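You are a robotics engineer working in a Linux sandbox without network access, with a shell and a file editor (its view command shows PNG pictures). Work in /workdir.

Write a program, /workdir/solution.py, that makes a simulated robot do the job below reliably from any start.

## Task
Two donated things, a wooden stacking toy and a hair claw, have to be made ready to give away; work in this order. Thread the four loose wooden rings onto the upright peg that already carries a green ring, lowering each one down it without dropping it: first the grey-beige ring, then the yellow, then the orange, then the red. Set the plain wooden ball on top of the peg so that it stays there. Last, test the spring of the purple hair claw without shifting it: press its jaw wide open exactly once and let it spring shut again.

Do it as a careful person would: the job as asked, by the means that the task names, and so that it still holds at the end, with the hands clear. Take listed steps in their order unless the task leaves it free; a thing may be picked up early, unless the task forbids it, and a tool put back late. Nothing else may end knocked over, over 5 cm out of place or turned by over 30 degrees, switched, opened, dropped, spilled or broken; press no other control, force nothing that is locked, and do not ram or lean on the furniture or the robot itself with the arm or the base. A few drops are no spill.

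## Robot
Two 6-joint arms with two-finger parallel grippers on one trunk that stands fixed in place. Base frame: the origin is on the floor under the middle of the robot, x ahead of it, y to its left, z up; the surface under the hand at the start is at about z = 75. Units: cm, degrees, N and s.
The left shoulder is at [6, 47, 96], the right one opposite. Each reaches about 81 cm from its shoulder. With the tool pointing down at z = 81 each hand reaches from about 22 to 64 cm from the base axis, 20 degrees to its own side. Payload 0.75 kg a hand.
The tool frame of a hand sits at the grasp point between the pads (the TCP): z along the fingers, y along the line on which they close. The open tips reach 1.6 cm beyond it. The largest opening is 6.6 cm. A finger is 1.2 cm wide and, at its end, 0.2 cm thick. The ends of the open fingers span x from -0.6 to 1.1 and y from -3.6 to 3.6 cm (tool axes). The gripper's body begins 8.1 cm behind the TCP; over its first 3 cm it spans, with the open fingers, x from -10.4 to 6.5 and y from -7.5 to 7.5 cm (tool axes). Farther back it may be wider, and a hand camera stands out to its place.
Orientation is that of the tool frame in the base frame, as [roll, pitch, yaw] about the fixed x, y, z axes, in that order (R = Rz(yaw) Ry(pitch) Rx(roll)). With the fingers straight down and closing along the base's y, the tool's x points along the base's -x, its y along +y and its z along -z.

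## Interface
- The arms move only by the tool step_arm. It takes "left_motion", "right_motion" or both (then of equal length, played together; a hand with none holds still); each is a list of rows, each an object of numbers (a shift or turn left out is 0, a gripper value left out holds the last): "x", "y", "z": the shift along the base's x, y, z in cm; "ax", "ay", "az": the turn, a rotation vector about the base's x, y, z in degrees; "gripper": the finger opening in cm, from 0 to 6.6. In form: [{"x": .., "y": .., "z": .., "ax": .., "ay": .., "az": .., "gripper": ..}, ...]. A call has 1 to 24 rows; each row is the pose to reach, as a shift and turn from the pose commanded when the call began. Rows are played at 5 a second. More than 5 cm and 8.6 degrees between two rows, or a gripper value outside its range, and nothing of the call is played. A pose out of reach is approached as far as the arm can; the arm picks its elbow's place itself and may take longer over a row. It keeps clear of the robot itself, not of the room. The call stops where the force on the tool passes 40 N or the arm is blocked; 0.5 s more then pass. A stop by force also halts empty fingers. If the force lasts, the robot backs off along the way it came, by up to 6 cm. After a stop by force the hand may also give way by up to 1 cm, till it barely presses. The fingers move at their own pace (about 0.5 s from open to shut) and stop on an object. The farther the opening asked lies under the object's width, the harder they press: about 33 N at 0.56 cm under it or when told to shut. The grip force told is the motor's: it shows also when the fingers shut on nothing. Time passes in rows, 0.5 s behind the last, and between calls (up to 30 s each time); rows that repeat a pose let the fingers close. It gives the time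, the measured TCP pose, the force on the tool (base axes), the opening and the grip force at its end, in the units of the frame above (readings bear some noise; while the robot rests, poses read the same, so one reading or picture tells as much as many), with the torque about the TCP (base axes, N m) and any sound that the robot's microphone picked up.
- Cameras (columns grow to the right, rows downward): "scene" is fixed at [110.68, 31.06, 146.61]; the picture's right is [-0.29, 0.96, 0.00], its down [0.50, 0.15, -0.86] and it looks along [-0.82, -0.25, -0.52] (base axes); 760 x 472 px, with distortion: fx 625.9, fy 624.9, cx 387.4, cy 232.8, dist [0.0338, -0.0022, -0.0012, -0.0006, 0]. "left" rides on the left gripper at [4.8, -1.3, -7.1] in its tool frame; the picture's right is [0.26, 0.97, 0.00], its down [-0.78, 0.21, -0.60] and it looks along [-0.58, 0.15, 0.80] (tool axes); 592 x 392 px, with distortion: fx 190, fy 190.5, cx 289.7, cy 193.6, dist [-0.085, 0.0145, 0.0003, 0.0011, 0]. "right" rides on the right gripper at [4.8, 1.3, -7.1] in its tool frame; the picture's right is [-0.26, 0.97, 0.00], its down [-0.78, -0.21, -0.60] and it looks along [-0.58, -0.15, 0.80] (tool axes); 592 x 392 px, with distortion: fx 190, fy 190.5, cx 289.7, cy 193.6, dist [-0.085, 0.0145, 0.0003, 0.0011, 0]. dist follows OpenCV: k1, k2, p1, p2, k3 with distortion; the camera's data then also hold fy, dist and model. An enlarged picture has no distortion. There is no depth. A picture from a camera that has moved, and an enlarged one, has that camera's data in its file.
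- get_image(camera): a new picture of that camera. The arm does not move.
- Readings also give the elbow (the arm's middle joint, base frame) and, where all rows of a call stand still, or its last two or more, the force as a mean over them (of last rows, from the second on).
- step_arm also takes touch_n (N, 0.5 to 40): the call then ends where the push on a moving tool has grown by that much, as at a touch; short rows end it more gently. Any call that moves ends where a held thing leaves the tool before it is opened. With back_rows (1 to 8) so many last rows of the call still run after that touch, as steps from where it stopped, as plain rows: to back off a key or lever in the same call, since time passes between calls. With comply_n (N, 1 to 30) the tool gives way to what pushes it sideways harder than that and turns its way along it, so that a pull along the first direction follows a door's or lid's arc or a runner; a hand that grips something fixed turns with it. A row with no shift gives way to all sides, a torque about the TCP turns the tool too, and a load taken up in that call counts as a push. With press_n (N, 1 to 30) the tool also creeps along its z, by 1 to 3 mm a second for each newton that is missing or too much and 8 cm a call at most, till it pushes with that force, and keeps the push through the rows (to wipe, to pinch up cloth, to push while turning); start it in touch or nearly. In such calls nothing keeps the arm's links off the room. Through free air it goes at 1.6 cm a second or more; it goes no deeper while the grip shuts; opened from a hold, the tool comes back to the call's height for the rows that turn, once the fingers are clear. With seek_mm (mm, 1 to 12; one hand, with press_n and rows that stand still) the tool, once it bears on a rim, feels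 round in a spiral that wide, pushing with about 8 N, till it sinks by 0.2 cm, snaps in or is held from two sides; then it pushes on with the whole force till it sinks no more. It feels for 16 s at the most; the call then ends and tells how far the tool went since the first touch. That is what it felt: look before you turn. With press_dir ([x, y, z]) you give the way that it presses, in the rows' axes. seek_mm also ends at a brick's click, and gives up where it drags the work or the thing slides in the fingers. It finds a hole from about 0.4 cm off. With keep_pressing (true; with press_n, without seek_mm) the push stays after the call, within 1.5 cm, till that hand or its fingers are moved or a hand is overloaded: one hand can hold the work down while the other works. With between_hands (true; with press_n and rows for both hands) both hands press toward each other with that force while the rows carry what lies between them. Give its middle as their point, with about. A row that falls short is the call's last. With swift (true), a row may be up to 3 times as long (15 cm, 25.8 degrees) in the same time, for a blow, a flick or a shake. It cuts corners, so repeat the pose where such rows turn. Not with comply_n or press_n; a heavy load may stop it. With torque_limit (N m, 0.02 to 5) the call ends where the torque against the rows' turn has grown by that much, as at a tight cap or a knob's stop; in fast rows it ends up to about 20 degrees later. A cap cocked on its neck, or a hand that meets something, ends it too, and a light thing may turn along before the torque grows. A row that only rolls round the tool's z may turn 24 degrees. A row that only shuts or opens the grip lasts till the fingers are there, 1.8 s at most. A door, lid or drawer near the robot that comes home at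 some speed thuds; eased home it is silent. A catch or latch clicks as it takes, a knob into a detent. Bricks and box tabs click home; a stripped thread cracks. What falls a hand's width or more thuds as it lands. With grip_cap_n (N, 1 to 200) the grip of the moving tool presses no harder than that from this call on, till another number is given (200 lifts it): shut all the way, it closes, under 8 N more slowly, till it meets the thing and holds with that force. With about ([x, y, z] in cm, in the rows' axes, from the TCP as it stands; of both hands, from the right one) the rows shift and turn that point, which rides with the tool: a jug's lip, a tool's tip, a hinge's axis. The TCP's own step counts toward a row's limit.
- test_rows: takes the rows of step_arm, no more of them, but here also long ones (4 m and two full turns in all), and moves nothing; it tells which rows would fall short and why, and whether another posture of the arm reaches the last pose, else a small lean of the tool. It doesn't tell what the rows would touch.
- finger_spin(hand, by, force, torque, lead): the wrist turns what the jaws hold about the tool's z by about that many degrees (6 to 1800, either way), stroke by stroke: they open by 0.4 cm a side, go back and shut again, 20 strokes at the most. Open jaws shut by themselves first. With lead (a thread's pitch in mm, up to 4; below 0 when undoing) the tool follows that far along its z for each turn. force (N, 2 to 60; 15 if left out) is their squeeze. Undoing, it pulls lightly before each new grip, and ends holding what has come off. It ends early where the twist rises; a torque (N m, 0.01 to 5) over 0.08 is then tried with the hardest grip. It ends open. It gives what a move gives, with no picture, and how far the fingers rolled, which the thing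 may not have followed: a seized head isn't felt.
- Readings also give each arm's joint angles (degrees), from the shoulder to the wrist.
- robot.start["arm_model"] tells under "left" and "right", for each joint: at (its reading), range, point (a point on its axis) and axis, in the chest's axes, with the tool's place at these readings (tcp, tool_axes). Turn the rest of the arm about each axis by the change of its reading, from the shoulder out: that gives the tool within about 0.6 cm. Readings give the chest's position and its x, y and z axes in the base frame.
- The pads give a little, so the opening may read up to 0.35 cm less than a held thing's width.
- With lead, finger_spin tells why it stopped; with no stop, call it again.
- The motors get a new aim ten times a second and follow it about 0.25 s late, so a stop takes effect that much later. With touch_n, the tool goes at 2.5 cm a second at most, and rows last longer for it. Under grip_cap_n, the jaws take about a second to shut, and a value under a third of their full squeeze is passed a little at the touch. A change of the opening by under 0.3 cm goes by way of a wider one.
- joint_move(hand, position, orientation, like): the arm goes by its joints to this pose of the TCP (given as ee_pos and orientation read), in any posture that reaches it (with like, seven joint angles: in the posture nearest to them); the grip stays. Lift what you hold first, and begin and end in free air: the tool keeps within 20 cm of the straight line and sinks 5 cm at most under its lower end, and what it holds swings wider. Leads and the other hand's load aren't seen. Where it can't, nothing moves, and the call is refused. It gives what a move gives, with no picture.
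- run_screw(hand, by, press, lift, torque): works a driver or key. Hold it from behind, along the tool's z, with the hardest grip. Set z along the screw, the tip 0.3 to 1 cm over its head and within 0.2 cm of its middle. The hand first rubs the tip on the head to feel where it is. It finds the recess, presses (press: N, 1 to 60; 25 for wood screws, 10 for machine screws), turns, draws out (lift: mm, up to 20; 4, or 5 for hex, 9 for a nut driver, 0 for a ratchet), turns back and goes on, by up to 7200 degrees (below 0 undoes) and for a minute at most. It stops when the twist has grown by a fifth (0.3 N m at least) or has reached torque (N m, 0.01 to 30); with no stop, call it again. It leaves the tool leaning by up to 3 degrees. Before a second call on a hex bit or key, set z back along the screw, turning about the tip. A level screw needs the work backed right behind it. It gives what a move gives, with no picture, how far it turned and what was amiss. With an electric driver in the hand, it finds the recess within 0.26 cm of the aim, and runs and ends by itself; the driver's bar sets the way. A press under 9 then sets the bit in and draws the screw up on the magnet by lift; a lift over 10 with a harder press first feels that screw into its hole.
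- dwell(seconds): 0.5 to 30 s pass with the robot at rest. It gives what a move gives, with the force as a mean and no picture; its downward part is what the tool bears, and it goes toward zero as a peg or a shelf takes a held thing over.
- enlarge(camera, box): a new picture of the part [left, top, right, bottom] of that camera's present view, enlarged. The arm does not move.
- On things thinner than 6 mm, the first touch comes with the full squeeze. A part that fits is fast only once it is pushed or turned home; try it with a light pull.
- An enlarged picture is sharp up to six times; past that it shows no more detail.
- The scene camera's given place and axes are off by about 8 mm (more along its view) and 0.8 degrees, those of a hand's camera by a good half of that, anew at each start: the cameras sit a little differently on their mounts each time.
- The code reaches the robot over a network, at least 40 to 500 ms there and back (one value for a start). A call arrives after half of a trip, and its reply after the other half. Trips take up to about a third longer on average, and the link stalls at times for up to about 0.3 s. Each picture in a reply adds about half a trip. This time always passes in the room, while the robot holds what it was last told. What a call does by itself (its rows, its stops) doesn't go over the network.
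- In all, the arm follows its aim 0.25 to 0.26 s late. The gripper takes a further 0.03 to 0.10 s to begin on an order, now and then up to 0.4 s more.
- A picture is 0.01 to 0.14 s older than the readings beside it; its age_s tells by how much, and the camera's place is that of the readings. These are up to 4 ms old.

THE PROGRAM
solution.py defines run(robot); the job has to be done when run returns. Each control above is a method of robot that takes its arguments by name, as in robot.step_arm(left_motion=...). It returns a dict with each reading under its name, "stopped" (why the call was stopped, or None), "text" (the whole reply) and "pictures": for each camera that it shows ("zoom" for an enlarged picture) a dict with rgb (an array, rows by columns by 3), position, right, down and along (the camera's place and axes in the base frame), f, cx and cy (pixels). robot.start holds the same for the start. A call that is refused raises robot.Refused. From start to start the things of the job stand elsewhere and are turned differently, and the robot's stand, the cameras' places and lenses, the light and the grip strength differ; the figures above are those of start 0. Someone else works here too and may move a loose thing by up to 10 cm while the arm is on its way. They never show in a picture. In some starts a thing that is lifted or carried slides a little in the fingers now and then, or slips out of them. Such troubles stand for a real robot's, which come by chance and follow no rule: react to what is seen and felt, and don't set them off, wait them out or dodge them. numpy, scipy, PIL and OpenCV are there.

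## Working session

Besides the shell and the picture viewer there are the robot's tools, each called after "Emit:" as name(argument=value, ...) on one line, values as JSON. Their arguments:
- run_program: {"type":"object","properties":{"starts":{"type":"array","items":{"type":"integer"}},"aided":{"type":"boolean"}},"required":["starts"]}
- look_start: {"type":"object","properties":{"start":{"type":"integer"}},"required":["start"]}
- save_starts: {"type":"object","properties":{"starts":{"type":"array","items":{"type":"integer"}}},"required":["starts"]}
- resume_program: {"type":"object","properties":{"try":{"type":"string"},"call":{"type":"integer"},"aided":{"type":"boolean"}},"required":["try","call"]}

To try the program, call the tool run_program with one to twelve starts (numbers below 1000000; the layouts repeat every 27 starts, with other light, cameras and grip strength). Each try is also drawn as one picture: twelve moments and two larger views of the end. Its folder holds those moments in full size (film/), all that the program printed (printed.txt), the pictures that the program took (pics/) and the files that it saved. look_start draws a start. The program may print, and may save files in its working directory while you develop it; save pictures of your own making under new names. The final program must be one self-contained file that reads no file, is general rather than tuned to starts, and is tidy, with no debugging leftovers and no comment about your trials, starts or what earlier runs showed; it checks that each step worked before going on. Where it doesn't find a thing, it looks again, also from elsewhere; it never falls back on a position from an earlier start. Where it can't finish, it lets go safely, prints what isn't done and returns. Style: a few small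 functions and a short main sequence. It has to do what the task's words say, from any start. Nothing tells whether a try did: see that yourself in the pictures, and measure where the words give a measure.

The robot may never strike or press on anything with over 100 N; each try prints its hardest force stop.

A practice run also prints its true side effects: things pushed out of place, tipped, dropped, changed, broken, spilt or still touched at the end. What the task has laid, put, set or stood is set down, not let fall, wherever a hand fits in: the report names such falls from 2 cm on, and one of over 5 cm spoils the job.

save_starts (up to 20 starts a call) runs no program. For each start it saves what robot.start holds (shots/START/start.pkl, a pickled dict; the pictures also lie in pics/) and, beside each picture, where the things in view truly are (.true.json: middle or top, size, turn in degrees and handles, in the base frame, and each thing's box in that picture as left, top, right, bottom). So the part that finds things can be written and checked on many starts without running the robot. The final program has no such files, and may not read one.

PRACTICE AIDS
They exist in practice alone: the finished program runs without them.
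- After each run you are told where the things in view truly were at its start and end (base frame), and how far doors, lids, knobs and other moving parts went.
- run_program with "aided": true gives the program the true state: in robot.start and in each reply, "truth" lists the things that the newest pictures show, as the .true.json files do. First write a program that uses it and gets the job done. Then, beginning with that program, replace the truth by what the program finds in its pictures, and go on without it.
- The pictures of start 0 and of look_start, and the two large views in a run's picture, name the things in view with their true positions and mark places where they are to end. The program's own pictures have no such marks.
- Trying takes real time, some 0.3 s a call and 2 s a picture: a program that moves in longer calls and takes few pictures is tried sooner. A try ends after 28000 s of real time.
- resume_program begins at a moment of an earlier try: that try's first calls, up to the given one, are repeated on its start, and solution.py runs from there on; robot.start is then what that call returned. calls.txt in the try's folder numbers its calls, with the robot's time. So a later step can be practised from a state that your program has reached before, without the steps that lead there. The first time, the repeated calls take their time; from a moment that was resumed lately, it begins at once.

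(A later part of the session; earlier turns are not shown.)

```bash
cd /workdir; head -90 runs/008*/out.txt | cut -c1-170
```

```text
  0     0s > locate ['peg', 'grey-beige', 'yellow', 'orange', 'red', 'ball']
  1     0s   fit#0 peg share 0.84 like 0.80 d [ 0.19  0.34 -0.14] [ 1.2 -1.8  0. ] err [-0.81 -1.26 -0.14] true [39.0, -28.0, 81.3] tilt 0
  1     0s   fit#1 grey-beige share 0.91 like 0.96 d [0.28 0.29 0.13] [-0.5  0.   0. ] err [-0.22 -0.91  0.13] true [53.7, -21.6, 75.9] tilt 0
  1     0s   fit#2 yellow share 1.00 like 1.00 d [0.16 0.05 0.07] [-0.6  0.6 -0. ] err [-0.44 -0.95  0.07] true [43.4, -19.8, 75.9] tilt 0
  1     0s   fit#3 orange share 0.98 like 1.00 d [ 0.16  0.17 -0.03] [-0.6  0.6  0. ] err [-0.84 -1.53 -0.03] true [39.0, -39.1, 75.9] tilt 0
  1     0s   fit#4 red share 1.00 like 1.00 d [-0.06  0.16 -0.06] [-0.3  0.2  0. ] err [-0.96 -1.24 -0.06] true [29.3, -25.8, 75.9] tilt 0
  1     0s   fit#5 ball share 1.00 like 1.00 d [ 0.05  0.1  -0.19] [-0.1  0.  -0. ] err [-0.35 -0.7  -0.19] true [50.8, -2.4, 77.2] tilt 0
  1     0s < locate None at [ 30.54 -40.75 108.86] lean 0 w 6.61
  2     8s     mv [  7.65  11.49 -14.4 ] miss [-0.27 -0.11 -0.23] F [-3.0, -1.2, -0.4] w 6.61
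  2     8s > calibrate_mount
  3     8s   fit#6 black share 0.74 like 0.53 d [-0.18 -0.46  0.83] [ 0.  -0.2  1.1] 
  3     8s < calibrate_mount True at [ 37.92 -29.37  94.23] lean 20 w 6.61
  3     8s > calibrate_skew
  4    10s     mv [ 2.68 -4.27  0.23] miss [-0.    0.03 -0.08] F [-3.9, -2.3, -3.2] w 6.61
  5    10s   fit#7 peg share 0.87 like 0.88 d [0.74 1.66 1.11] [ 1.6 -2.6 -0. ] err [-0.07  0.4   0.97] true [39.0, -28.0, 81.3] tilt 0
  6    14s     mv [-4.82  8.73  0.08] miss [ 0.08 -0.02 -0.14] F [-1.8, -0.2, -3.3] w 6.61
  7    14s   fit#8 peg share 0.99 like 0.85 d [-0.13  0.5  -0.52] [1.8 2.7 0. ] err [-0.21  0.9   0.46] true [39.0, -28.0, 81.3] tilt 0
  7    14s < calibrate_skew True at [ 35.86 -24.9   94.32] lean 18 w 6.61
  7    14s > pick grey-beige
  8    18s     mv [17.6   2.4  -1.32] miss [-0.14 -0.07 -0.44] F [-6.9, -5.7, -1.0] w 6.61
  9    18s   fit#9 grey-beige share 1.00 like 0.79 d [-1.25  1.76  0.01] [ 0.5  1.4 -0. ] err [-1.46  0.85  0.14] true [53.7, -21.6, 75.9] tilt 0
 10    22s     mv [ -1.11   1.83 -10.4 ] miss [-0.12 -0.18 -0.06] F [-0.9, -0.8, 0.4] w 6.61
 11    22s   fit#10 grey-beige share 0.99 like 1.00 d [ 0.16 -0.06  0.11] [-0.  -0.1  0. ] err [-1.3   0.79  0.25] true [53.7, -21.6, 75.9] tilt 0
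 12    24s     mv [ 0.29  0.12 -2.63] miss [-0.04  0.1  -0.01] F [3.0, 2.7, 0.5] w 6.61
 13    26s     mv [ 0.04 -0.1   0.01] miss [ 0.03 -0.01  0.03] F [5.0, 4.3, 0.8] w 6.61
 14    26s   fit#11 grey-beige share 0.95 like 1.00 d [ 0.08 -0.07  0.03] [-0.  0.  0.] err [-1.22  0.72  0.28] true [53.7, -21.6, 75.9] tilt 0
 15    28s     mv [ 0.04 -0.06 -0.3 ] miss [0.01 0.09 0.16] F [4.4, 4.3, 1.2] w 6.61
 16    30s     mv [-0.01 -0.09 -0.16] miss [-0.03 -0.1  -0.1 ] F [-1.6, -1.1, -0.8] w 6.61
 17    31s     mv [0.03 0.1  0.1 ] miss [ 0.03 -0.04 -0.02] F [0.4, 1.8, 0.1] w 6.61
 18    34s     mv [-0.03  0.04 -1.88] miss [-0.1  -0.14 -0.1 ] F [0.9, -0.2, 0.6] w 6.61
 19    35s     mv [0.1  0.14 0.1 ] miss [0.11 0.12 0.05] F [4.1, 4.2, -0.3] w 6.61
 20    37s     mv [-0.11 -0.12 -0.05] miss [-0.15 -0.02 -0.1 ] F [-6.8, -4.6, -0.3] w 6.61
 21    38s     mv [0.15 0.02 0.1 ] miss [0.1  0.08 0.09] F [5.9, 5.2, 0.6] w 6.61
 22    40s     mv [-0.1  -0.08 -0.09] miss [-0.13 -0.1  -0.12] F [0.2, 0.2, -0.3] w 6.61
 23    42s     mv [0.13 0.1  0.12] miss [0.19 0.01 0.15] F [-1.8, 0.5, -0.1] w 6.61
 24    42s   fit#12 grey-beige share 0.82 like 0.96 d [-0.03 -0.13 -0.02] [0.1 0.2 0. ] err [-1.26  0.68  0.27] true [53.7, -21.7, 75.9] tilt 0
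 25    46s < pick [ 0.62 -0.16  1.14] at [ 52.57 -20.9   77.46] lean 25 w 6.22
 25    46s > thread grey-beige
 26    49s     mv [ 0.    0.   15.54] miss [ 0.24  0.28 -0.78] F [4.8, 2.5, -2.6] w 6.22
 27    53s     mv [-7.19 -1.87  0.54] miss [ 0.04 -0.03  0.57] F [6.2, 2.5, -2.5] w 6.22
 28    57s     mv [-7.23 -1.84 -0.02] miss [0.03 0.01 0.28] F [-0.8, 0.2, -4.1] w 6.22
 29    58s     mv [-0.03 -0.01 -1.28] miss [-0.02  0.01  0.06] F [6.3, 1.2, -2.5] w 6.22
 30    58s   fit#13 grey-beige share 0.86 like 0.91 d [-0.04 -0.03 -0.01] [-1.2 -0.4  0. ] err [ 0.53 -0.25  0.77] true [38.0, -24.2, 90.3] tilt 3
 30    58s   fit#14 peg share 0.96 like 0.72 d [ 1.01 -0.77  0.2 ] [-1.5 -2.4  0. ] err [ 0.65 -0.2   0.71] true [39.0, -28.0, 81.3] tilt 0
 31    61s     mv [ 1.07 -0.73  0.14] miss [ 0.06 -0.02  0.36] F [-2.3, 0.5, -1.6] w 6.22
 32    61s   fit#15 grey-beige share 0.87 like 0.91 d [0. 0. 0.] [ 0.1 -0.2  0. ] err [ 0.47 -0.3   0.77] true [39.2, -24.9, 90.8] tilt 3
 32    61s   fit#16 peg share 0.96 like 0.78 d [-0.01 -0.1   0.05] [-0.5 -3.   0. ] err [ 0.64 -0.3   0.76] true [39.0, -28.0, 81.3] tilt 0
 33    64s     mv [-0.03 -3.08 -1.81] miss [-0.07  0.01  0.1 ] F [-4.1, -1.1, -1.1] w 6.22
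 34    66s     mv [ 0.07 -0.01 -0.1 ] miss [-0.02  0.01  0.05] F [-4.4, -1.1, 0.7] w 6.22
 35    66s   fit#17 grey-beige share 0.81 like 0.92 d [-0.01 -0.02  0.01] [-0.2  0.4 -0. ] err [ 0.5  -0.48  0.72] true [39.1, -27.8, 89.1] tilt 3
 36    69s     mv [ 0.02 -0.01 -1.15] miss [-0.02  0.01 -0.04] F [-2.8, -1.7, -1.8] w 6.22
 37    69s   fit#18 grey-beige share 0.81 like 0.92 d [-0.01 -0.02  0.01] [-0.2  0.6 -0. ] err [ 0.6  -0.49  0.63] true [39.0, -27.8, 88.0] tilt 3
 38    72s     mv [ 0.02 -0.01 -2.04] miss [ 0.01 -0.04  0.05] F [-0.8, -1.7, 0.4] w 6.22
 39    72s   fit#19 grey-beige share 0.48 like 0.90 d [ 0.08  0.11 -0.12] [1.1 0.5 0. ] err [ 0.73 -0.51  0.52] true [39.0, -27.7, 86.0] tilt 3
 40    75s     mv [-0.01  0.04 -2.12] miss [-0.09  0.    0.03] F [0.2, -1.1, 0.2] w 6.22
 41    75s   fit#20 grey-beige share 0.73 like 0.78 d [-0.01 -0.04  0.04] [-0.7  0.8 -0. ] err [ 0.63 -0.72  0.58] true [38.9, -27.6, 84.0] tilt 3
 42    78s     mv [ 0.09 -0.   -2.11] miss [-0.03  0.03  0.01] F [1.9, -0.9, 0.2] w 6.22
 43    78s   fit#21 grey-beige share 0.68 like 0.79 d [-0.01 -0.02 -0.  ] [0.1 0.4 0. ] err [ 0.7  -0.87  0.54] true [38.9, -27.4, 81.9] tilt 3
 44    81s     mv [ 0.03 -0.03 -2.08] miss [ 0.01  0.   -0.06] F [-0.4, -0.4, 1.1] w 6.22
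 45    81s   fit#22 grey-beige share 0.69 like 0.79 d [-0.01 -0.04  0.01] [-0.2  0.1 -0. ] err [ 0.63 -0.91  0.41] true [39.0, -27.4, 79.9] tilt 3
 47    87s     mv [ 0.   0.  11.4] miss [ 0.05  0.   -0.5 ] F [8.8, 2.1, -2.5] w 6.59
 48    90s < thread None at [ 39.58 -28.19  92.51] lean 25 w 6.59
 48    90s > pick yellow
 49    94s     mv [1.69 3.73 0.24] miss [ 0.12 -0.04  0.31] F [-1.2, -2.8, -1.7] w 6.59
 50    99s     mv [ 1.57  3.78 -0.07] miss [-0.02  0.04 -0.05] F [-4.6, -6.6, -1.0] w 6.59
 51    99s   fit#23 yellow share 1.00 like 0.57 d [-1.31  2.64 -0.51] [2.1 2.4 0. ] err [-1.75  1.7  -0.44] true [43.4, -19.8, 75.9] tilt 0
 52   102s     mv [ -1.29   2.6  -11.37] miss [-0.1  -0.13 -0.11] F [2.9, 3.9, 0.3] w 6.59
 53   102s   fit#24 yellow share 0.95 like 1.00 d [ 0.57 -0.26  0.1 ] [0.4 0.  0. ] err [-1.18  1.44 -0.34] true [43.4, -19.8, 75.9] tilt 0
 54   105s     mv [ 0.66 -0.13 -2.59] miss [-0.08 -0.04 -0.17] F [4.6, 5.1, -0.9] w 6.59
 55   107s     mv [0.08 0.04 0.17] miss [0.01 0.04 0.02] F [8.9, 10.2, -0.6] w 6.59
 56   107s   fit#25 yellow share 0.88 like 1.00 d [ 0.09 -0.11  0.07] [ 0.1 -0.2  0. ] err [-1.1   1.33 -0.27] true [43.4, -19.8, 75.9] tilt 0
 57   109s     mv [ 0.08 -0.14 -0.26] miss [ 0.   -0.02  0.13] F [-3.2, -1.5, 0.5] w 6.59
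 58   112s     mv [-0.    0.02 -2.03] miss [-0.01 -0.06  0.07] F [2.8, 1.6, 1.8] w 6.59
 59   112s   fit#26 yellow share 0.68 like 0.98 d [ 0.04 -0.2  -0.06] [-0.4  0.2  0. ] err [-1.06  1.14 -0.33] true [43.4, -19.8, 75.9] tilt 0
 60   115s < pick [0.36 0.04 1.19] at [ 42.28 -18.49  76.8 ] lean 25 w 5.48
 60   115s > thread yellow
 61   119s     mv [ 0.   0.  16.2] miss [ 0.16  0.28 -0.86] F [13.7, 14.1, 1.2] w 5.48
 62   121s     mv [-0.2  -5.79  0.68] miss [ 0.08 -0.04  0.38] F [12.3, 10.3, 1.4] w 5.48
 63   124s     mv [-0.28 -5.75  0.29] miss [-0.03  0.04  0.23] F [7.9, 6.5, -0.8] w 5.48
 64   126s     mv [ 0.03 -0.04 -1.23] miss [-0.11 -0.09  0.47] F [-3.8, -2.2, -1.3] w 5.48
 65   126s   fit#27 yellow share 0.85 like 0.76 d [-0.09 -0.13 -0.02] [-1.1  2.8 -0. ] err [-1.17  0.94  0.1 ] true [43.2, -31.0, 91.6] tilt 2
 65   126s   fit#28 peg share 0.00 like 0.40 d [-1.99  1.33 -1.21] [ 1.5  2.  -0. ] err [-1.35  0.63 -0.45] true [39.0, -27.6, 81.3] tilt 0
 65   126s Traceback (most recent call last):
  File "solution.py", line 653, in run
    try: _run(_Rec(robot))
         ~~~~^^^^^^^^^^^^^
  File "solution.py", line 596, in run
    job.thread(name, held)
    ~~~~~~~~~~^^^^^^^^^^^^
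  File "solution.py", line 641, in g
```

```bash
cd /workdir; ls; ls dev runs; cat dev/core.py
```

```text
dev
pics
runs
shots
solution.py
start0
view
dev:
base.py
clean.py
col.py
core.py
e1.py
e2.py
e3.py
e4.py
fing.py
fing2.py
fr.py
geo1.py
harness.py
ims.py
job.py
kin.py
lay.py
mk.sh
mont.py
mounts.py
pnp.py
show.py
t_find.py
vis.py

runs:
003_start14
004_start2
005_start11
005_start14
006_start14
006_start3
007_start3
008_start0
"""Thread the rings and the ball onto the stacking peg, then test the hair claw's spring.

Things are found by fitting their outlines to pictures. The right hand does the work and is
guided by its own camera, which is calibrated on the fingertips and on the upright peg.
Lengths are in cm, angles in degrees.
"""
from collections import namedtuple

import cv2
import numpy as np
from scipy.spatial.transform import Rotation

UP = np.array([0.0, 0.0, 1.0])
TABLE_Z, CARRY_Z, OPEN = 75.0, 93.0, 6.6
RING_RADIUS = {"grey-beige": 3.2, "yellow": 2.9, "orange": 2.7, "red": 2.45}
RING_HEIGHT, HOLE_RADIUS, BALL_RADIUS, PEG_HEIGHT = 1.8, 0.85, 2.33, 12.6
# Lowest and highest hue, saturation and brightness, with the table as white.
COLOURS = {"grey-beige": [(28, 0.07, 0.35), (80, 0.38, 1.3)], "green": [(35, 0.04, 0.2), (120, 0.4, 0.98)],
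           "yellow": [(40, 0.5, 0.35), (60, 1, 2)], "orange": [(17, 0.5, 0.35), (31, 1, 2)],
           "red": [(2, 0.52, 0.3), (17, 1, 2)], "wood": [(22, 0.2, 0.35), (46, 0.72, 2)],
           "purple": [(235, 0.12, 0.05), (310, 0.8, 1.2)], "black": [(0, 0, 0), (360, 1, 0.42)]}

Part = namedtuple("Part", "points colour hollow loose", defaults=(False, False))


class Failed(Exception):
    """A step that could not be done."""


# ---------------------------------------------------------------- geometry

def norm(vector):
    return float(np.linalg.norm(vector))


def unit(vector):
    return vector / np.linalg.norm(vector, axis=-1, keepdims=True)


def angle(a, b):
    return np.degrees(np.arctan2(norm(np.cross(a, b)), a @ b))


def turn(vector):
    return Rotation.from_rotvec(vector, degrees=True).as_matrix()


def hand_axes(heading, lean):
    """Fingers down, with their tips swung by `lean` toward `heading`; the camera looks that way."""
    return turn([0, 0, heading]) @ turn([0, -lean, 0]) @ np.diag([-1.0, 1.0, -1.0])


class Pose:
    def __init__(self, pos, axes=np.eye(3)):
        self.pos, self.axes = np.array(pos, float), axes

    def __call__(self, points):
        return np.asarray(points) @ self.axes.T + self.pos

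    def __matmul__(self, other):
        return Pose(self(other.pos), self.axes @ other.axes)

    def __add__(self, shift):
        return Pose(self.pos + shift, self.axes)

    def inverse(self):
        return Pose(-self.pos @ self.axes, self.axes.T)

    def moved(self, step):
        """Shifted by step[:3] and turned on the spot by step[3:]."""
        return Pose(self.pos + step[:3], turn(step[3:]) @ self.axes)

    def step_to(self, other):
        return np.r_[other.pos - self.pos, Rotation.from_matrix(other.axes @ self.axes.T).as_rotvec(degrees=True)]


# ---------------------------------------------------------------- shapes: lists of convex parts, the uppermost first

def lathe(radius, low, high, rounding):
    """Surface points of an upright cylinder with rounded edges."""
    around = np.linspace(0, 2 * np.pi, 96, endpoint=False)
    arc = np.linspace(0, np.pi / 2, 1 + int(12 * rounding ** 0.5))
    radii, rise = radius - rounding * (1 - np.cos(arc)), rounding * (1 - np.sin(arc))
    return np.concatenate([np.c_[r * np.cos(around), r * np.sin(around), np.full(96, z)]
                           for r, z in zip(np.r_[radii, radii], np.r_[low + rise, high - rise])])


def ring_shape(name):
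    half = RING_HEIGHT / 2
    return [Part(lathe(HOLE_RADIUS, half, half, 0), name, hollow=True),
            Part(lathe(RING_RADIUS[name], -half, half, 0.58), name)]


def peg_shape(rings):
    """The peg, from its tip, with these rings above the green one. Rings have play on it."""
    discs = [(3.6, "green"), (3.4, "green")] + [(RING_RADIUS[name], name) for name in rings]
    levels = np.arange(len(discs) + 1) * RING_HEIGHT - PEG_HEIGHT
    stack = [Part(lathe(radius, levels[i], levels[i + 1], 0.58), colour, loose=i > 0)
             for i, (radius, colour) in enumerate(discs)]
    return [Part(lathe(0.6, levels[-1] - 0.3, 0, 0.35), "wood")] + stack[::-1]


def finger_shape(width, length):
    """The last `length` cm of both fingers, in the tool frame."""
    tip = np.array([[-0.1, -0.01, 1.6], [0.864, -0.01, 1.6], [0.864, 0.23, 1.6], [-0.1, 0.23, 1.6]])
    flare = np.array([[-0.337, 0.089, -1], [0.209, 0.089, -1], [0.209, 0.412, -1], [-0.337, 0.412, -1]])
    finger = np.r_[tip, tip + length * flare] + [0, width / 2, 0]
    return [Part(finger * [1, side, 1], "black") for side in (1, -1)]


BALL_SHAPE = [Part(lathe(BALL_RADIUS, -BALL_RADIUS, BALL_RADIUS, BALL_RADIUS), "wood")]
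# Balls (x, y, z, radius) that cover the open hand, in the tool frame.
HAND_BULK = np.array([(x, side * y, z, r) for side in (1, -1) for x, y, z, r in
                      [(0.4, 3.4, 1.2, 0.5), (0.3, 3.9, -0.5, 1), (0.2, 4.5, -2.5, 1.6), (0, 5.1, -4.5, 2.3),
                       (0, 5.1, -7, 2.2), (0, 5.5, -10, 2.8), (0, 2, -10, 3.3)]]
                     + [(5.4, 1.4, -7.9, 1.7), (-7.5, 0, -12.5, 3.8), (0, 0, -15, 3.5)])


# ---------------------------------------------------------------- seeing

def table_colour(rgb):
    pixels = rgb[::3, ::3].reshape(-1, 3).astype(np.float32)
    pale = pixels[pixels.min(1) > np.maximum(0.62 * pixels.max(1), 55)]
    if len(pale) < 100:
        return np.float32([200, 200, 200])
    return np.median(pale[pale.sum(1) >= np.percentile(pale.sum(1), 30)], axis=0)


def sample(image, pixels):
    flat = pixels.reshape(len(pixels), -1, 2).astype(np.float32)
    values = cv2.remap(image, flat, None, cv2.INTER_LINEAR, borderMode=cv2.BORDER_REPLICATE)
    return values.reshape(pixels.shape[:-1] + image.shape[2:])


class View:
    """A picture, the pose of its camera and the parts that stand in the way."""

    def __init__(self, picture, pose, tint, in_front=()):
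        self.pose = pose
        self.focal = np.array([picture["f"], picture.get("fy", picture["f"])])
        self.centre = np.array([picture["cx"], picture["cy"]])
        self.rgb = picture["rgb"]
        if "dist" in picture:
            lens = np.r_[np.c_[np.diag(self.focal), self.centre], [UP]]
            self.rgb = cv2.undistort(self.rgb, lens, np.array(picture["dist"], float))
        white = tint * table_colour(self.rgb).sum() / tint.sum()
        balanced = cv2.GaussianBlur(self.rgb.astype(np.float32), (0, 0), 0.7) / white
        self.hsv = cv2.cvtColor(balanced, cv2.COLOR_RGB2HSV)
        self.lab = cv2.cvtColor(0.75 * balanced, cv2.COLOR_RGB2Lab) * np.float32([1, 1.5, 1.5])
        self.masks = {name: cv2.inRange(self.hsv, *np.array(limits, float)) / np.float32(255)
                      for name, limits in COLOURS.items()}
        self.hidden = np.ones(self.rgb.shape[:2], np.uint8)
        self.hidden[4:-4, 4:-4] = 0
        for points in in_front:
            self.cover(self.hidden, points)

    def project(self, points):
        local = self.pose.inverse()(points)
        return local[..., :2] / np.maximum(local[..., 2:], 0.5) * self.focal + self.centre

    def cover(self, mask, points):
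        hull = cv2.convexHull(np.round(self.project(points)).astype(np.int32))
        cv2.fillConvexPoly(mask, hull, 1)
        cv2.polylines(mask, [hull], True, 1, 4)

    def outline(self, shape, pose):
        """Points along the shape's outline: place, outward normal in the picture, part, whether in sight."""
        covered, found = np.zeros_like(self.hidden), []
        for index, part in enumerate(shape):
            points = pose(part.points)
            hull = cv2.convexHull(self.project(points).astype(np.float32), returnPoints=False)[:, 0]
            corners = points[np.r_[hull, hull[0]]]
            sides = np.diff(self.project(corners), axis=0) + 1e-9
            run = np.r_[0, np.cumsum(np.hypot(*sides.T))]
            stops = np.linspace(0, run[-1], int(np.clip(run[-1] / 4, 20, 100)), endpoint=False)
            places = np.stack([np.interp(stops, run, column) for column in corners.T], axis=1)
            normals = unit(sides[np.searchsorted(run, stops, "right") - 1, ::-1]) * [1, -1]
            free = sample(covered, self.project(places)) == 0
            found.append((places[free], normals[free] * (-1 if part.hollow else 1), np.full(free.sum(), index)))
            if not part.hollow:
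                self.cover(covered, points)
        places, normals, parts = (np.concatenate(column) for column in zip(*found))
        return places, normals, parts, sample(self.hidden, self.project(places)) == 0

    def likeness(self, shape, pose, steps, margin):
        """For each step from the pose: how well the right colour ends within `margin` of the outline."""
        places, normals, parts, _ = self.outline(shape, pose)
        moved = (places - pose.pos) @ turn(steps[:, 3:]).transpose(0, 2, 1) + (pose.pos + steps[:, :3])[:, None]
        pixels = self.project(moved)
        across = normals * max(1.5, margin * self.focal[0] / norm(places.mean(0) - self.pose.pos))
        contrast = np.linalg.norm(sample(self.lab, pixels - across) - sample(self.lab, pixels + across), axis=2)
        score = np.minimum(contrast / 14, 1)
        for index in np.unique(parts):
            score[:, parts == index] *= sample(self.masks[shape[index].colour], (pixels - across)[:, parts == index])
        return np.where(sample(self.hidden, pixels), 0.25, score).mean(1)

    def search(self, shape, pose, spread):
        """The likeliest pose within about `spread` of this one, by ever narrower sampling."""
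        random, covariance = np.random.default_rng(0), np.diag(spread ** 2)
        for margin in (0.5, 0.45, 0.35, 0.25, 0.18, 0.12, 0.08):
            steps = random.multivariate_normal(np.zeros(6), covariance, 1200)
            steps[:200] *= 0.3
            best = steps[np.argsort(-self.likeness(shape, pose, steps, margin))[:30]]
            pose, covariance = pose.moved(best[0]), np.cov(best.T) + np.diag((0.03 * spread) ** 2)
        return pose

    def edges(self, pixels, normals, reach):
        """How far along each normal the nearest clear edge lies, and whether there is one."""
        offsets = np.arange(-reach - 1.5, reach + 1.6, 0.5)
        lines = pixels[:, None] + offsets[:, None] * normals[:, None]
        along = (normals[:, ::-1] * [1, -1])[:, None]
        profile = sum(sample(self.lab, lines + shift * along) for shift in (-1, 0, 1)) / 3
        slope = np.linalg.norm(profile[:, 4:] - profile[:, :-4], axis=2)
        before, here, after, offsets = slope[:, :-2], slope[:, 1:-1], slope[:, 2:], offsets[3:-3]
        peaks = here * (here >= before) * (here >= after) * np.exp(-0.5 * (offsets / reach) ** 2)
        exact = offsets + 0.25 * (after - before) / np.maximum(2 * here - before - after, 1e-6)
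        chosen = np.arange(len(pixels)), peaks.argmax(1)
        return exact[chosen], peaks[chosen] > 1.5

    def refine(self, shape, pose, expected, spread):
        """Lay the outline on the picture's edges. Gives the pose and the share of the outline that agrees."""
        for reach in (5, 4, 3, 2.5, 2.5, 2.5):
            places, normals, parts, seen = self.outline(shape, pose)
            firm = np.array([not part.loose for part in shape])[parts]
            if (seen & firm).sum() < max(12, 0.3 * firm.sum()):
                return pose, 0.0
            places, normals, parts = places[seen & firm], normals[seen & firm], parts[seen & firm]
            pixels, local = self.project(places), pose.inverse()(places)
            gaps, clear = self.edges(pixels, normals, reach)
            slopes = np.stack([((self.project(pose.moved(step)(local)) - pixels) * normals).sum(1) * 1e3
                               for step in np.eye(6) * 1e-3], axis=1)
            step, prior = np.zeros(6), spread ** -2.0
            for _ in range(6):
                weights = clear / (1 + ((gaps - slopes @ step) * 6 / reach) ** 2)
                step = np.linalg.solve(slopes.T * weights @ slopes + np.diag(prior),
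                                       slopes.T * weights @ gaps + prior * pose.step_to(expected))
            pose = pose.moved(step)
        agree = clear & (abs(gaps - slopes @ step) < 1)
        return pose, float(agree.mean())

    def fit(self, shape, expected, shift, tilt, spin=0.01):
        """The shape's pose near the expected one, or None where the picture does not show it."""
        spread = np.r_[np.broadcast_to(shift, 3), tilt, tilt, spin]
        pose, share = self.refine(shape, self.search(shape, expected, spread), expected, spread)
        if share > 0.6 and self.likeness(shape, pose, np.zeros((1, 6)), 0.25)[0] > 0.4:
            return pose
        return None

    def find(self, shape, height):
        """Search the whole table within reach for a shape whose origin lies `height` above it."""
        grid = np.arange(-4, 4, 0.4)
        steps = np.array([(x, y, 0, 0, 0, 0) for x in grid for y in grid])
        spots = []
        for cell in (Pose([x, y, TABLE_Z + height]) for x in range(18, 76, 8) for y in range(-54, 20, 8)):
            if not sample(self.hidden, self.project(cell.pos + steps[:, :3])).all():
                scores = self.likeness(shape, cell, steps, 0.45)
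                spots.append((scores.max(), cell.moved(steps[scores.argmax()])))
        for score, spot in sorted(spots, key=lambda spot: -spot[0])[:3]:
            pose = self.fit(shape, spot, 0.6, 3) if score > 0.4 else None
            if pose:
                return pose
        return None


# ---------------------------------------------------------------- moving

class Arm:
    """One arm: its pose, its camera and moves that make up for the friction in its joints."""

    def __init__(self, robot, side):
        self.robot, self.side, self.reading = robot, side, robot.start
        model = robot.start["arm_model"][side]
        joints = np.array([model["point"][i] for i in (1, 3, 5)] + [model["tcp"]])
        self.shoulder = joints[0] + robot.start["chest position"]
        self.links = np.linalg.norm(np.diff(joints, axis=0), axis=1)
        self.skew = np.eye(3)  # turns the hand's axes as read into the true ones
        self.lens = robot.start["pictures"][side]
        self.tint = table_colour(self.lens["rgb"])
        self.mount = self.pose.inverse() @ camera_pose(self.lens)

    @property
    def pose(self):
        axes = Rotation.from_euler("xyz", self.reading[self.side + "_orientation"], degrees=True).as_matrix()
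        return Pose(self.reading[self.side + "_ee_pos"], self.skew @ axes)

    @property
    def width(self):
        return self.reading[self.side + "_width"]

    def bearing(self, place):
        return np.degrees(np.arctan2(*(place - self.shoulder)[1::-1]))

    def joints(self, pose):
        """A point on each joint's axis, and those axes, with the hand at this pose."""
        upper, fore, hand = self.links
        fingers = self.skew.T @ pose.axes[:, 2]
        wrist = pose.pos - hand * fingers
        span, outward = norm(wrist - self.shoulder), unit(wrist - self.shoulder)
        level = unit(np.cross(UP, outward))
        along = (span ** 2 + upper ** 2 - fore ** 2) / (2 * span)
        elbow = self.shoulder + along * outward + max(upper ** 2 - along ** 2, 4) ** 0.5 * np.cross(outward, level)
        forearm = unit(wrist - elbow)
        return (np.array([self.shoulder, self.shoulder, elbow, wrist, wrist, wrist]),
                np.array([UP, level, level, forearm, unit(np.cross(forearm, fingers)), fingers]))

    def strain(self, pose):
        """Zero for an easy pose; more with the arm stretched or the wrist straight; infinite out of reach."""
        points, axes = self.joints(pose)
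        slack = self.links[:2].sum() - norm(points[3] - self.shoulder)
        bend = angle(axes[3], axes[5])
        if slack < 1 or not 15 < bend < 120 or angle(axes[2], axes[4]) > 110 or angle(axes[4], pose.axes[:, 1]) > 155:
            return np.inf
        return max(0, 3.5 - slack) + max(0, 35 - bend) / 6

    def lead(self, pose, step):
        """How far the command has to run ahead for the joints to follow this step."""
        points, axes = self.joints(pose)
        jacobian = np.r_[np.radians(np.cross(axes, pose.pos - points)).T, axes.T]
        levers = np.hypot(*(pose.pos - points).T[:2])
        play = np.array([0.12, 0.019 * levers[1], 0.014 * levers[2], 0.15, 0.1, 0])
        return jacobian @ (play * np.clip(np.linalg.lstsq(jacobian, step, rcond=None)[0] / 0.1, -1, 1))

    def play(self, steps, widths=(), **options):
        rows = [dict(zip(("x", "y", "z", "ax", "ay", "az"), map(float, step))) for step in steps]
        for row, width in zip(rows, widths):
            row["gripper"] = float(width)
        self.reading = self.robot.step_arm(**{self.side + "_motion": rows}, **options)
        return not self.reading["stopped"]

    def move(self, goal, pace=2.5):
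        """Go straight to the goal at `pace` cm a row. False if the move was stopped."""
        start = self.pose
        step = start.step_to(goal)
        count = int(max(norm(step[:3]) / pace, norm(step[3:]) / 5.5)) + 1
        if count > 20:
            return self.move(start.moved(step / 2), pace) and self.move(goal, pace)
        rows = [part + self.lead(start.moved(part), step) for part in np.linspace(step / count, step, count)]
        return self.play(rows + [rows[-1]] * 2 + [step])

    def settle(self, goal, within=0.07, pace=1.0):
        """Move, and correct until the readings are that near the goal (twice that in height)."""
        for _ in range(6):
            if norm((goal.pos - self.pose.pos) * [1, 1, 0.5]) < within:
                break
            if not self.move(goal, pace):
                return False
        return True

    def rise(self):
        return self.pose.pos[2] > CARRY_Z - 1 or self.move(overhead(self.pose), 1.5)

    def travel(self, goal):
        """Go up, then across to above the goal, never turning the wrist through its dead zone."""
        if not self.rise():
            return False
        ends = self.pose, overhead(goal)
        twists = [(np.degrees(np.arctan2(-end.axes[0, 1], end.axes[1, 1])) - self.bearing(end.pos) + 180) % 360 - 180
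                  for end in ends]
        middle = (ends[0].pos + ends[1].pos) / 2
        lean = np.mean([angle(end.axes[:, 2], -UP) for end in ends])
        between = Pose(middle, hand_axes(self.bearing(middle) + np.mean(twists), lean))
        return (abs(twists[0] - twists[1]) < 60 or self.move(between)) and self.move(ends[1])

    def grip(self, width, rows=3, **options):
        widths = np.r_[np.linspace(min(self.width, OPEN), width, rows + 1)[1:], [width] * 4].clip(0, OPEN)
        return self.play(np.zeros((len(widths), 6)), widths, **options)

    def picture(self, points=None):
        """A picture from the hand's camera, enlarged around these points if any are given."""
        if points is None:
            return self.robot.get_image(camera=self.side)["pictures"][self.side]
        return enlarged(self.robot, self.side, self.pose @ self.mount, points)

    def look(self, points=None):
        fingers = [self.pose(part.points) for part in finger_shape(self.width, 6)]
        return View(self.picture(points), self.pose @ self.mount, self.tint, fingers)


def overhead(pose):
    return pose + UP * max(0, CARRY_Z - pose.pos[2])


def camera_pose(picture):
    axes = np.array([picture["right"], picture["down"], picture["along"]]).T
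    return Pose(picture["position"], Rotation.from_matrix(axes).as_matrix())


def around(place, radius):
    return place + radius * np.r_[np.eye(3), -np.eye(3)]


def enlarged(robot, camera, pose, points):
    lens = robot.start["pictures"][camera]
    local, size = pose.inverse()(points), np.array(lens["rgb"].shape[1::-1])
    pixels = local[:, :2] / np.maximum(local[:, 2:], 1) * lens["f"] + [lens["cx"], lens["cy"]]
    low = np.clip(pixels.min(0), 0, size - 60)
    box = np.r_[low, np.clip(pixels.max(0), low + 60, size)]
    return robot.enlarge(camera=camera, box=[int(edge) for edge in box])["pictures"]["zoom"]
```

```bash
cd /workdir; cat dev/job.py; cat dev/harness.py; cat dev/mk.sh; cat dev/ims.py
```

```text
# ---------------------------------------------------------------- the job

class Job:
    def __init__(self, robot):
        self.robot, self.arm = robot, Arm(robot, "right")
        self.places = {}  # where each thing on the table was last seen
        self.stacked = []

    def shape(self, name):
        if name == "peg":
            return peg_shape([ring for ring in self.stacked if ring in RING_RADIUS])
        return BALL_SHAPE if name == "ball" else ring_shape(name)

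    @staticmethod
    def height(name):
        return {"peg": PEG_HEIGHT, "ball": 2.2}.get(name, RING_HEIGHT / 2)

    def scene(self):
        lens = self.robot.start["pictures"]["scene"]
        table = np.array([(x, y, TABLE_Z + 3) for x in (18, 68) for y in (-48, 12)])
        picture = enlarged(self.robot, "scene", camera_pose(lens), table)
        return View(picture, camera_pose(lens), table_colour(lens["rgb"]))

    def views(self):
        """Views of the table: from the fixed camera, then from the hand at one lookout after another."""
        yield self.scene()
        for x, y in ((30, -28), (42, -12), (24, -14), (46, -34), (22, -42)):
            place = np.array([x, y, 102])
            self.arm.travel(Pose(place, hand_axes(self.arm.bearing(place), 20)))
            yield self.arm.look()
            yield self.scene()

    def locate(self, names):
        missing = list(names)
        for view in self.views():
            for name in list(missing):
                pose = view.find(self.shape(name), self.height(name))
                if pose:
                    self.places[name] = Pose(pose.pos)
                    missing.remove(name)
            if not missing:
                return
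        raise Failed("cannot find: " + ", ".join(missing))

    def clearance(self, hand, skip):
        """The gap between the hand at this pose and the nearest thing, each taken as an upright cylinder."""
        balls, gaps = hand(HAND_BULK[:, :3]), [np.inf]
        for name, pose in self.places.items():
            if name == "peg":
                cylinders = [(0.6, PEG_HEIGHT), (3.6, RING_HEIGHT * (2 + len(self.stacked)))]
            else:
                cylinders = [(RING_RADIUS.get(name, BALL_RADIUS), 2 * self.height(name))]
            for radius, top in cylinders if name != skip else ():
                aside = np.hypot(*(balls - pose.pos).T[:2]) - radius
                gaps.append(min(np.hypot(aside.clip(0), (balls[:, 2] - TABLE_Z - top).clip(0)) - HAND_BULK[:, 3]))
        return min(gaps)

    def approach(self, name, place, leans):
        """The hand's axes for working at this place: within easy reach and clear of the other things."""
        options = []
        for lean in leans:
            for twist in range(-150, 151, 10):
                hand = Pose(place, hand_axes(self.arm.bearing(place) + twist, lean))
                strain = max(self.arm.strain(hand), self.arm.strain(overhead(hand)))
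                crowding = max(0, 3 - self.clearance(hand, name)) ** 2
                options.append((strain + crowding + abs(lean - 25) / 10 + abs(twist) / 100, hand.axes))
        cost, axes = min(options, key=lambda option: option[0])
        if cost == np.inf:
            raise Failed(f"{name} is out of reach")
        return axes

    def see(self, name, shift):
        """Measure a thing with the hand's camera, within about `shift` of where it was last seen."""
        shape, expected = self.shape(name), self.places[name]
        extent = np.concatenate([around(point, 0.5 + 1.5 * shift) for part in shape for point in expected(part.points[::37])])
        pose = self.arm.look(extent).fit(shape, expected, shift, 0.01 if name == "ball" else 3)
        if pose:
            self.places[name] = pose
        return pose

    def calibrate_mount(self):
        """Find where the camera sits on the hand from the fingertips in its picture."""
        arm, spread = self.arm, np.array([0.6, 0.6, 0.7, 0.4, 0.4, 0.4])
        view = View(arm.picture(arm.pose([(1.5, -4.6, 1.6), (1.5, 4.6, 1.6), (-1.5, 0, 1.6), (-1.5, -4.6, 1.6)])), arm.mount, arm.tint)
        shape, nominal = finger_shape(OPEN, 4), Pose([0, 0, 0])
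        pose, share = view.refine(shape, view.search(shape, nominal, spread), nominal, spread)
        if share > 0.5:
            arm.mount = pose.inverse() @ arm.mount
        return share > 0.5

    def calibrate_skew(self):
        """Find how the hand is truly turned, from the upright peg seen at both ends of a sideways move."""
        arm, seen = self.arm, []
        tip = self.places["peg"].pos
        axes = hand_axes(arm.bearing(tip), 20)
        for side, shift in ((-5, 2), (5, 1)):
            arm.travel(Pose(tip + 7 * UP + side * axes[:, 1], axes))
            seen.append((arm.pose.pos, self.see("peg", shift)))
            if not seen[-1][1]:
                return False
        (here, first), (there, second) = seen
        apparent = (first.pos - here) - (second.pos - there)
        upright = unit(first.axes[:, 2] + second.axes[:, 2])
        fix, _ = Rotation.align_vectors([UP, unit(there - here)], [upright, unit(apparent)], [5, 1])
        if norm(fix.apply(apparent) - (there - here)) > 0.6 or fix.magnitude() > np.radians(14):
            return False
        arm.skew = fix.as_matrix() @ arm.skew
        self.places["peg"] = Pose(there + fix.apply(second.pos - there))
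        return True

    def prepare(self):
        left = Arm(self.robot, "left")
        if left.pose.pos[1] < 35:
            left.move(Pose([38, 46, 108], hand_axes(0, 0)), 3.5)
        self.locate(["peg", *RING_RADIUS, "ball"])
        tip = self.places["peg"].pos
        self.arm.travel(Pose(tip + 7 * UP, hand_axes(self.arm.bearing(tip), 20)))
        if not self.calibrate_mount():
            raise Failed("mount")
        if not self.calibrate_skew():
            raise Failed("skew")

    def grasp_pose(self, name, axes):
        """The hand's pose for gripping a thing round its middle, with the fingertips just off the table."""
        up = axes[2]
        depth = 0.6 if name == "ball" else 1.6 + (0.7 + 0.414 * up[0]) / up[2]
        return Pose(self.places[name].pos - axes @ [0.45, 0, depth], axes)

    def pick(self, name):
        """Grip and lift a thing. Gives its pose in the hand, or None."""
        arm = self.arm
        axes = self.approach(name, self.places[name].pos + UP, range(15, 56, 5))
        arm.travel(self.grasp_pose(name, axes))
        for shift, height in ((2, 5), (0.5, 2.2)):
            if not self.see(name, shift):
                return None
            arm.settle(self.grasp_pose(name, axes) + height * UP, within=shift / 5, pace=2)
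        if not self.see(name, 0.3):
            return None
        goal = self.grasp_pose(name, axes)
        arm.settle(goal + 1.9 * UP)
        arm.settle(goal, 0.1, 0.5)
        pose = self.see(name, 0.3)
        if not pose or norm(self.grasp_pose(name, axes).pos - arm.pose.pos) > 0.35:
            return None
        arm.grip(0, rows=6)
        return arm.pose.inverse() @ Pose(pose.pos)

    def thread(self, name, held):
        arm, shape = self.arm, self.shape(name)
        lean = angle(held.axes[:, 2], -UP)
        axes = self.approach("peg", self.places["peg"].pos - (0 if name == "ball" else 7) * UP, [lean])
        ahead = unit(axes[:, 2] * [1, 1, 0])

        def above(gap):
            return Pose(self.places["peg"].pos + gap * UP - axes @ held(-self.height(name) * UP), axes)

        arm.travel(above(3) + 3 * ahead)
        for shift in (1, 0.3):
            arm.settle(above(2) + 3 * ahead, 0.3)
            peg = self.places["peg"]
            view = arm.look(np.r_[around(arm.pose(held.pos), 4), around(peg.pos - 12 * UP, 5)])
            pose = view.fit(shape, arm.pose @ held, 0.3, 0.01 if name == "ball" else 4)
            if not pose:
                raise Failed("lost")
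            held = arm.pose.inverse() @ pose
            view.cover(view.hidden, pose(shape[-1].points))
            peg = view.fit(self.shape("peg"), Pose(peg.pos), shift, 1)
            if not peg:
                raise Failed("no peg")
            self.places["peg"] = peg
        arm.settle(above(0.5))
        rest = RING_HEIGHT * (2 + len(self.stacked)) - PEG_HEIGHT
        for gap in [-0.6] + list(np.linspace(-0.6, rest + 0.1, int(-rest / 2.5) + 2)[1:]):
            arm.look(around(arm.pose(held.pos), 5)).fit(shape, arm.pose @ held, 0.3, 0.01 if name == "ball" else 4)
            arm.move(above(gap), 0.5)
        arm.settle(above(rest + 0.1), 0.1)
        arm.look(around(arm.pose(held.pos), 5)).fit(shape, arm.pose @ held, 0.3, 0.01 if name == "ball" else 4)
        arm.grip(min(OPEN, arm.width + 1.2))
        arm.rise()
        arm.grip(OPEN)
        self.stacked.append(name)
        del self.places[name]


def run(robot):
    job = Job(robot)
    job.prepare()
    for name in [*RING_RADIUS, "ball"]:
        for _ in range(3):
            held = job.pick(name)
            if held:
                break
            job.arm.rise()
            job.locate([name])
        job.thread(name, held)


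# ======================= development harness =======================
import pickle as _pk, time as _tm, traceback as _tb, sys as _sys
np.set_printoptions(precision=2,suppress=True,linewidth=200)
_LOG=[]; _OUT=[]; _IMS=[]; _ST={'truth':{},'t':0}
def _say(*a): _OUT.append(f"{len(_LOG)-1:3d} {_ST['t']:5.0f}s "+' '.join(str(x) for x in a))
def _things(r):
    out={}
    for t in r.get('truth') or []:
        n=t['name']
        if n=='stacking ring': n=min({'green':6.8,'grey-beige':6.4,'yellow':5.8,'orange':5.4,'red':4.9}.items(),key=lambda kv:abs(kv[1]-max(t['size'])))[0]
        out[{'stacking peg':'peg','wooden ball':'ball'}.get(n,n)]=t
    return out
class _Rec:
    def __init__(s,r): s._r=r; s.start=r.start; s.Refused=r.Refused; _LOG.append(('start',{},r.start)); _ST['truth']=_things(r.start)
    def __getattr__(s,n):
        f=getattr(s._r,n)
        def g(**k):
            r=f(**k); _LOG.append((n,k,r)); _ST['t']=r.get('time',_ST['t'])
            if r.get('pictures'): _ST['truth']=_things(r)
            ex=[l for l in r['text'].split('\n') if not l.startswith(('left_','right_','chest','time','right joints allow','left joints allow','taken')) and 'times;' not in l]
            if ex or r.get('stopped'): _say('!!',r.get('stopped'),ex)
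            return r
        return g
def _name(shape):
    c=shape[0].colour
    return {'wood':'ball' if len(shape)==1 else 'peg','purple':'claw'}.get(c,c)
_refine=View.refine
def _ref(self,shape,pose,expected,spread,*a,**k):
    out=_refine(self,shape,pose,expected,spread,*a,**k); p,share=out[:2]; n=_name(shape); t=_ST['truth'].get(n); e=''
    if t: e=f"err {p.pos-np.array(t['centre'])-[0,0,6.3*(n=='peg')]} true {t['centre']} tilt {t.get('tilt')}"
    if n=='claw' and 'hair claw jaw' in _ST['truth']: t=_ST['truth']['hair claw jaw']; e=f"err {p.pos-t['pivot']} true {t['pivot']} {t['axis']} now {t['now']}"
    lk=self.likeness(shape,p,np.zeros((1,6)),.25)[0]; d=expected.step_to(p)
    _say(f"  fit#{len(_IMS)} {n} share {share:.2f} like {lk:.2f} d {d[:3]} {d[3:].round(1)} {e}")
    im=self.rgb[...,::-1].copy(); pl,_,_,seen=self.outline(shape,p)
    for u,s in zip(self.project(pl),seen): cv2.circle(im,tuple(int(round(np.clip(v,-1e4,1e4))) for v in u),1,(0,255,0) if s else (255,0,255),-1)
    cv2.putText(im,f'#{len(_IMS)} c{len(_LOG)-1} {n} {share:.2f} {lk:.2f}',(4,im.shape[0]-8),0,.8,(0,0,255),2)
    _IMS.append(cv2.imencode('.jpg',im)[1])
    return out
View.refine=_ref
def _trace(cls,n):
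    f=getattr(cls,n)
    def g(self,*a,**k):
        _say('>',n,*[x for x in a if isinstance(x,(str,int,float,list))]); r=f(self,*a,**k); arm=getattr(self,'arm',self)
        _say('<',n,(r.pos if isinstance(r,Pose) else r),'at',arm.pose.pos,'lean',round(angle(arm.pose.axes[:,2],-UP)),'w',arm.width); return r
    setattr(cls,n,g)
for _n in ['locate','pick','thread','lower','calibrate_mount','calibrate_skew','pinch','test_claw','put_down','check_stack']:
    if hasattr(Job,_n): _trace(Job,_n)
_move=Arm.move
def _mv(self,goal,*a,**k):
    d=goal.pos-self.pose.pos; r=_move(self,goal,*a,**k); _say('    mv',d,'miss',self.pose.pos-goal.pos,'F',self.reading[self.side+'_wrist_force'],'w',self.width); return r
Arm.move=_mv
_run=run
def run(robot):
    t=_tm.process_time()
    try: _run(_Rec(robot))
    except Exception: _say(_tb.format_exc()); print(_tb.format_exc()[-300:])
    finally:
        _say('cpu',_tm.process_time()-t)
        open('out.txt','w').write('\n'.join(_OUT)+'\n'); _pk.dump(_IMS,open('ims.pkl','wb'))
        if type(robot).__name__!='Replay':
            for i,(n,k,r) in enumerate(_LOG): _LOG[i]=(n,k,{**r,'pictures':{c:{a:b for a,b in p.items() if a!='rgb'} for c,p in r.get('pictures',{}).items()}})
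            _pk.dump(_LOG,open('log.pkl','wb'))
cd /workdir; cat dev/core.py dev/job.py $1 dev/harness.py > solution.py; cat dev/core.py dev/job.py > dev/clean.py; python3 -c "import ast;ast.parse(open('solution.py').read())"
import sys,pickle,cv2
sys.path.insert(0,'dev')
from mont import mont
I=pickle.load(open(sys.argv[1]+'/ims.pkl','rb')); idx=eval('['+sys.argv[2]+']')
cv2.imwrite('view/a.png',mont([cv2.imdecode(I[i],1) for i in idx if i<len(I)],min(len(idx),int(sys.argv[3]) if len(sys.argv)>3 else 4),int(sys.argv[4]) if len(sys.argv)>4 else 400))
```

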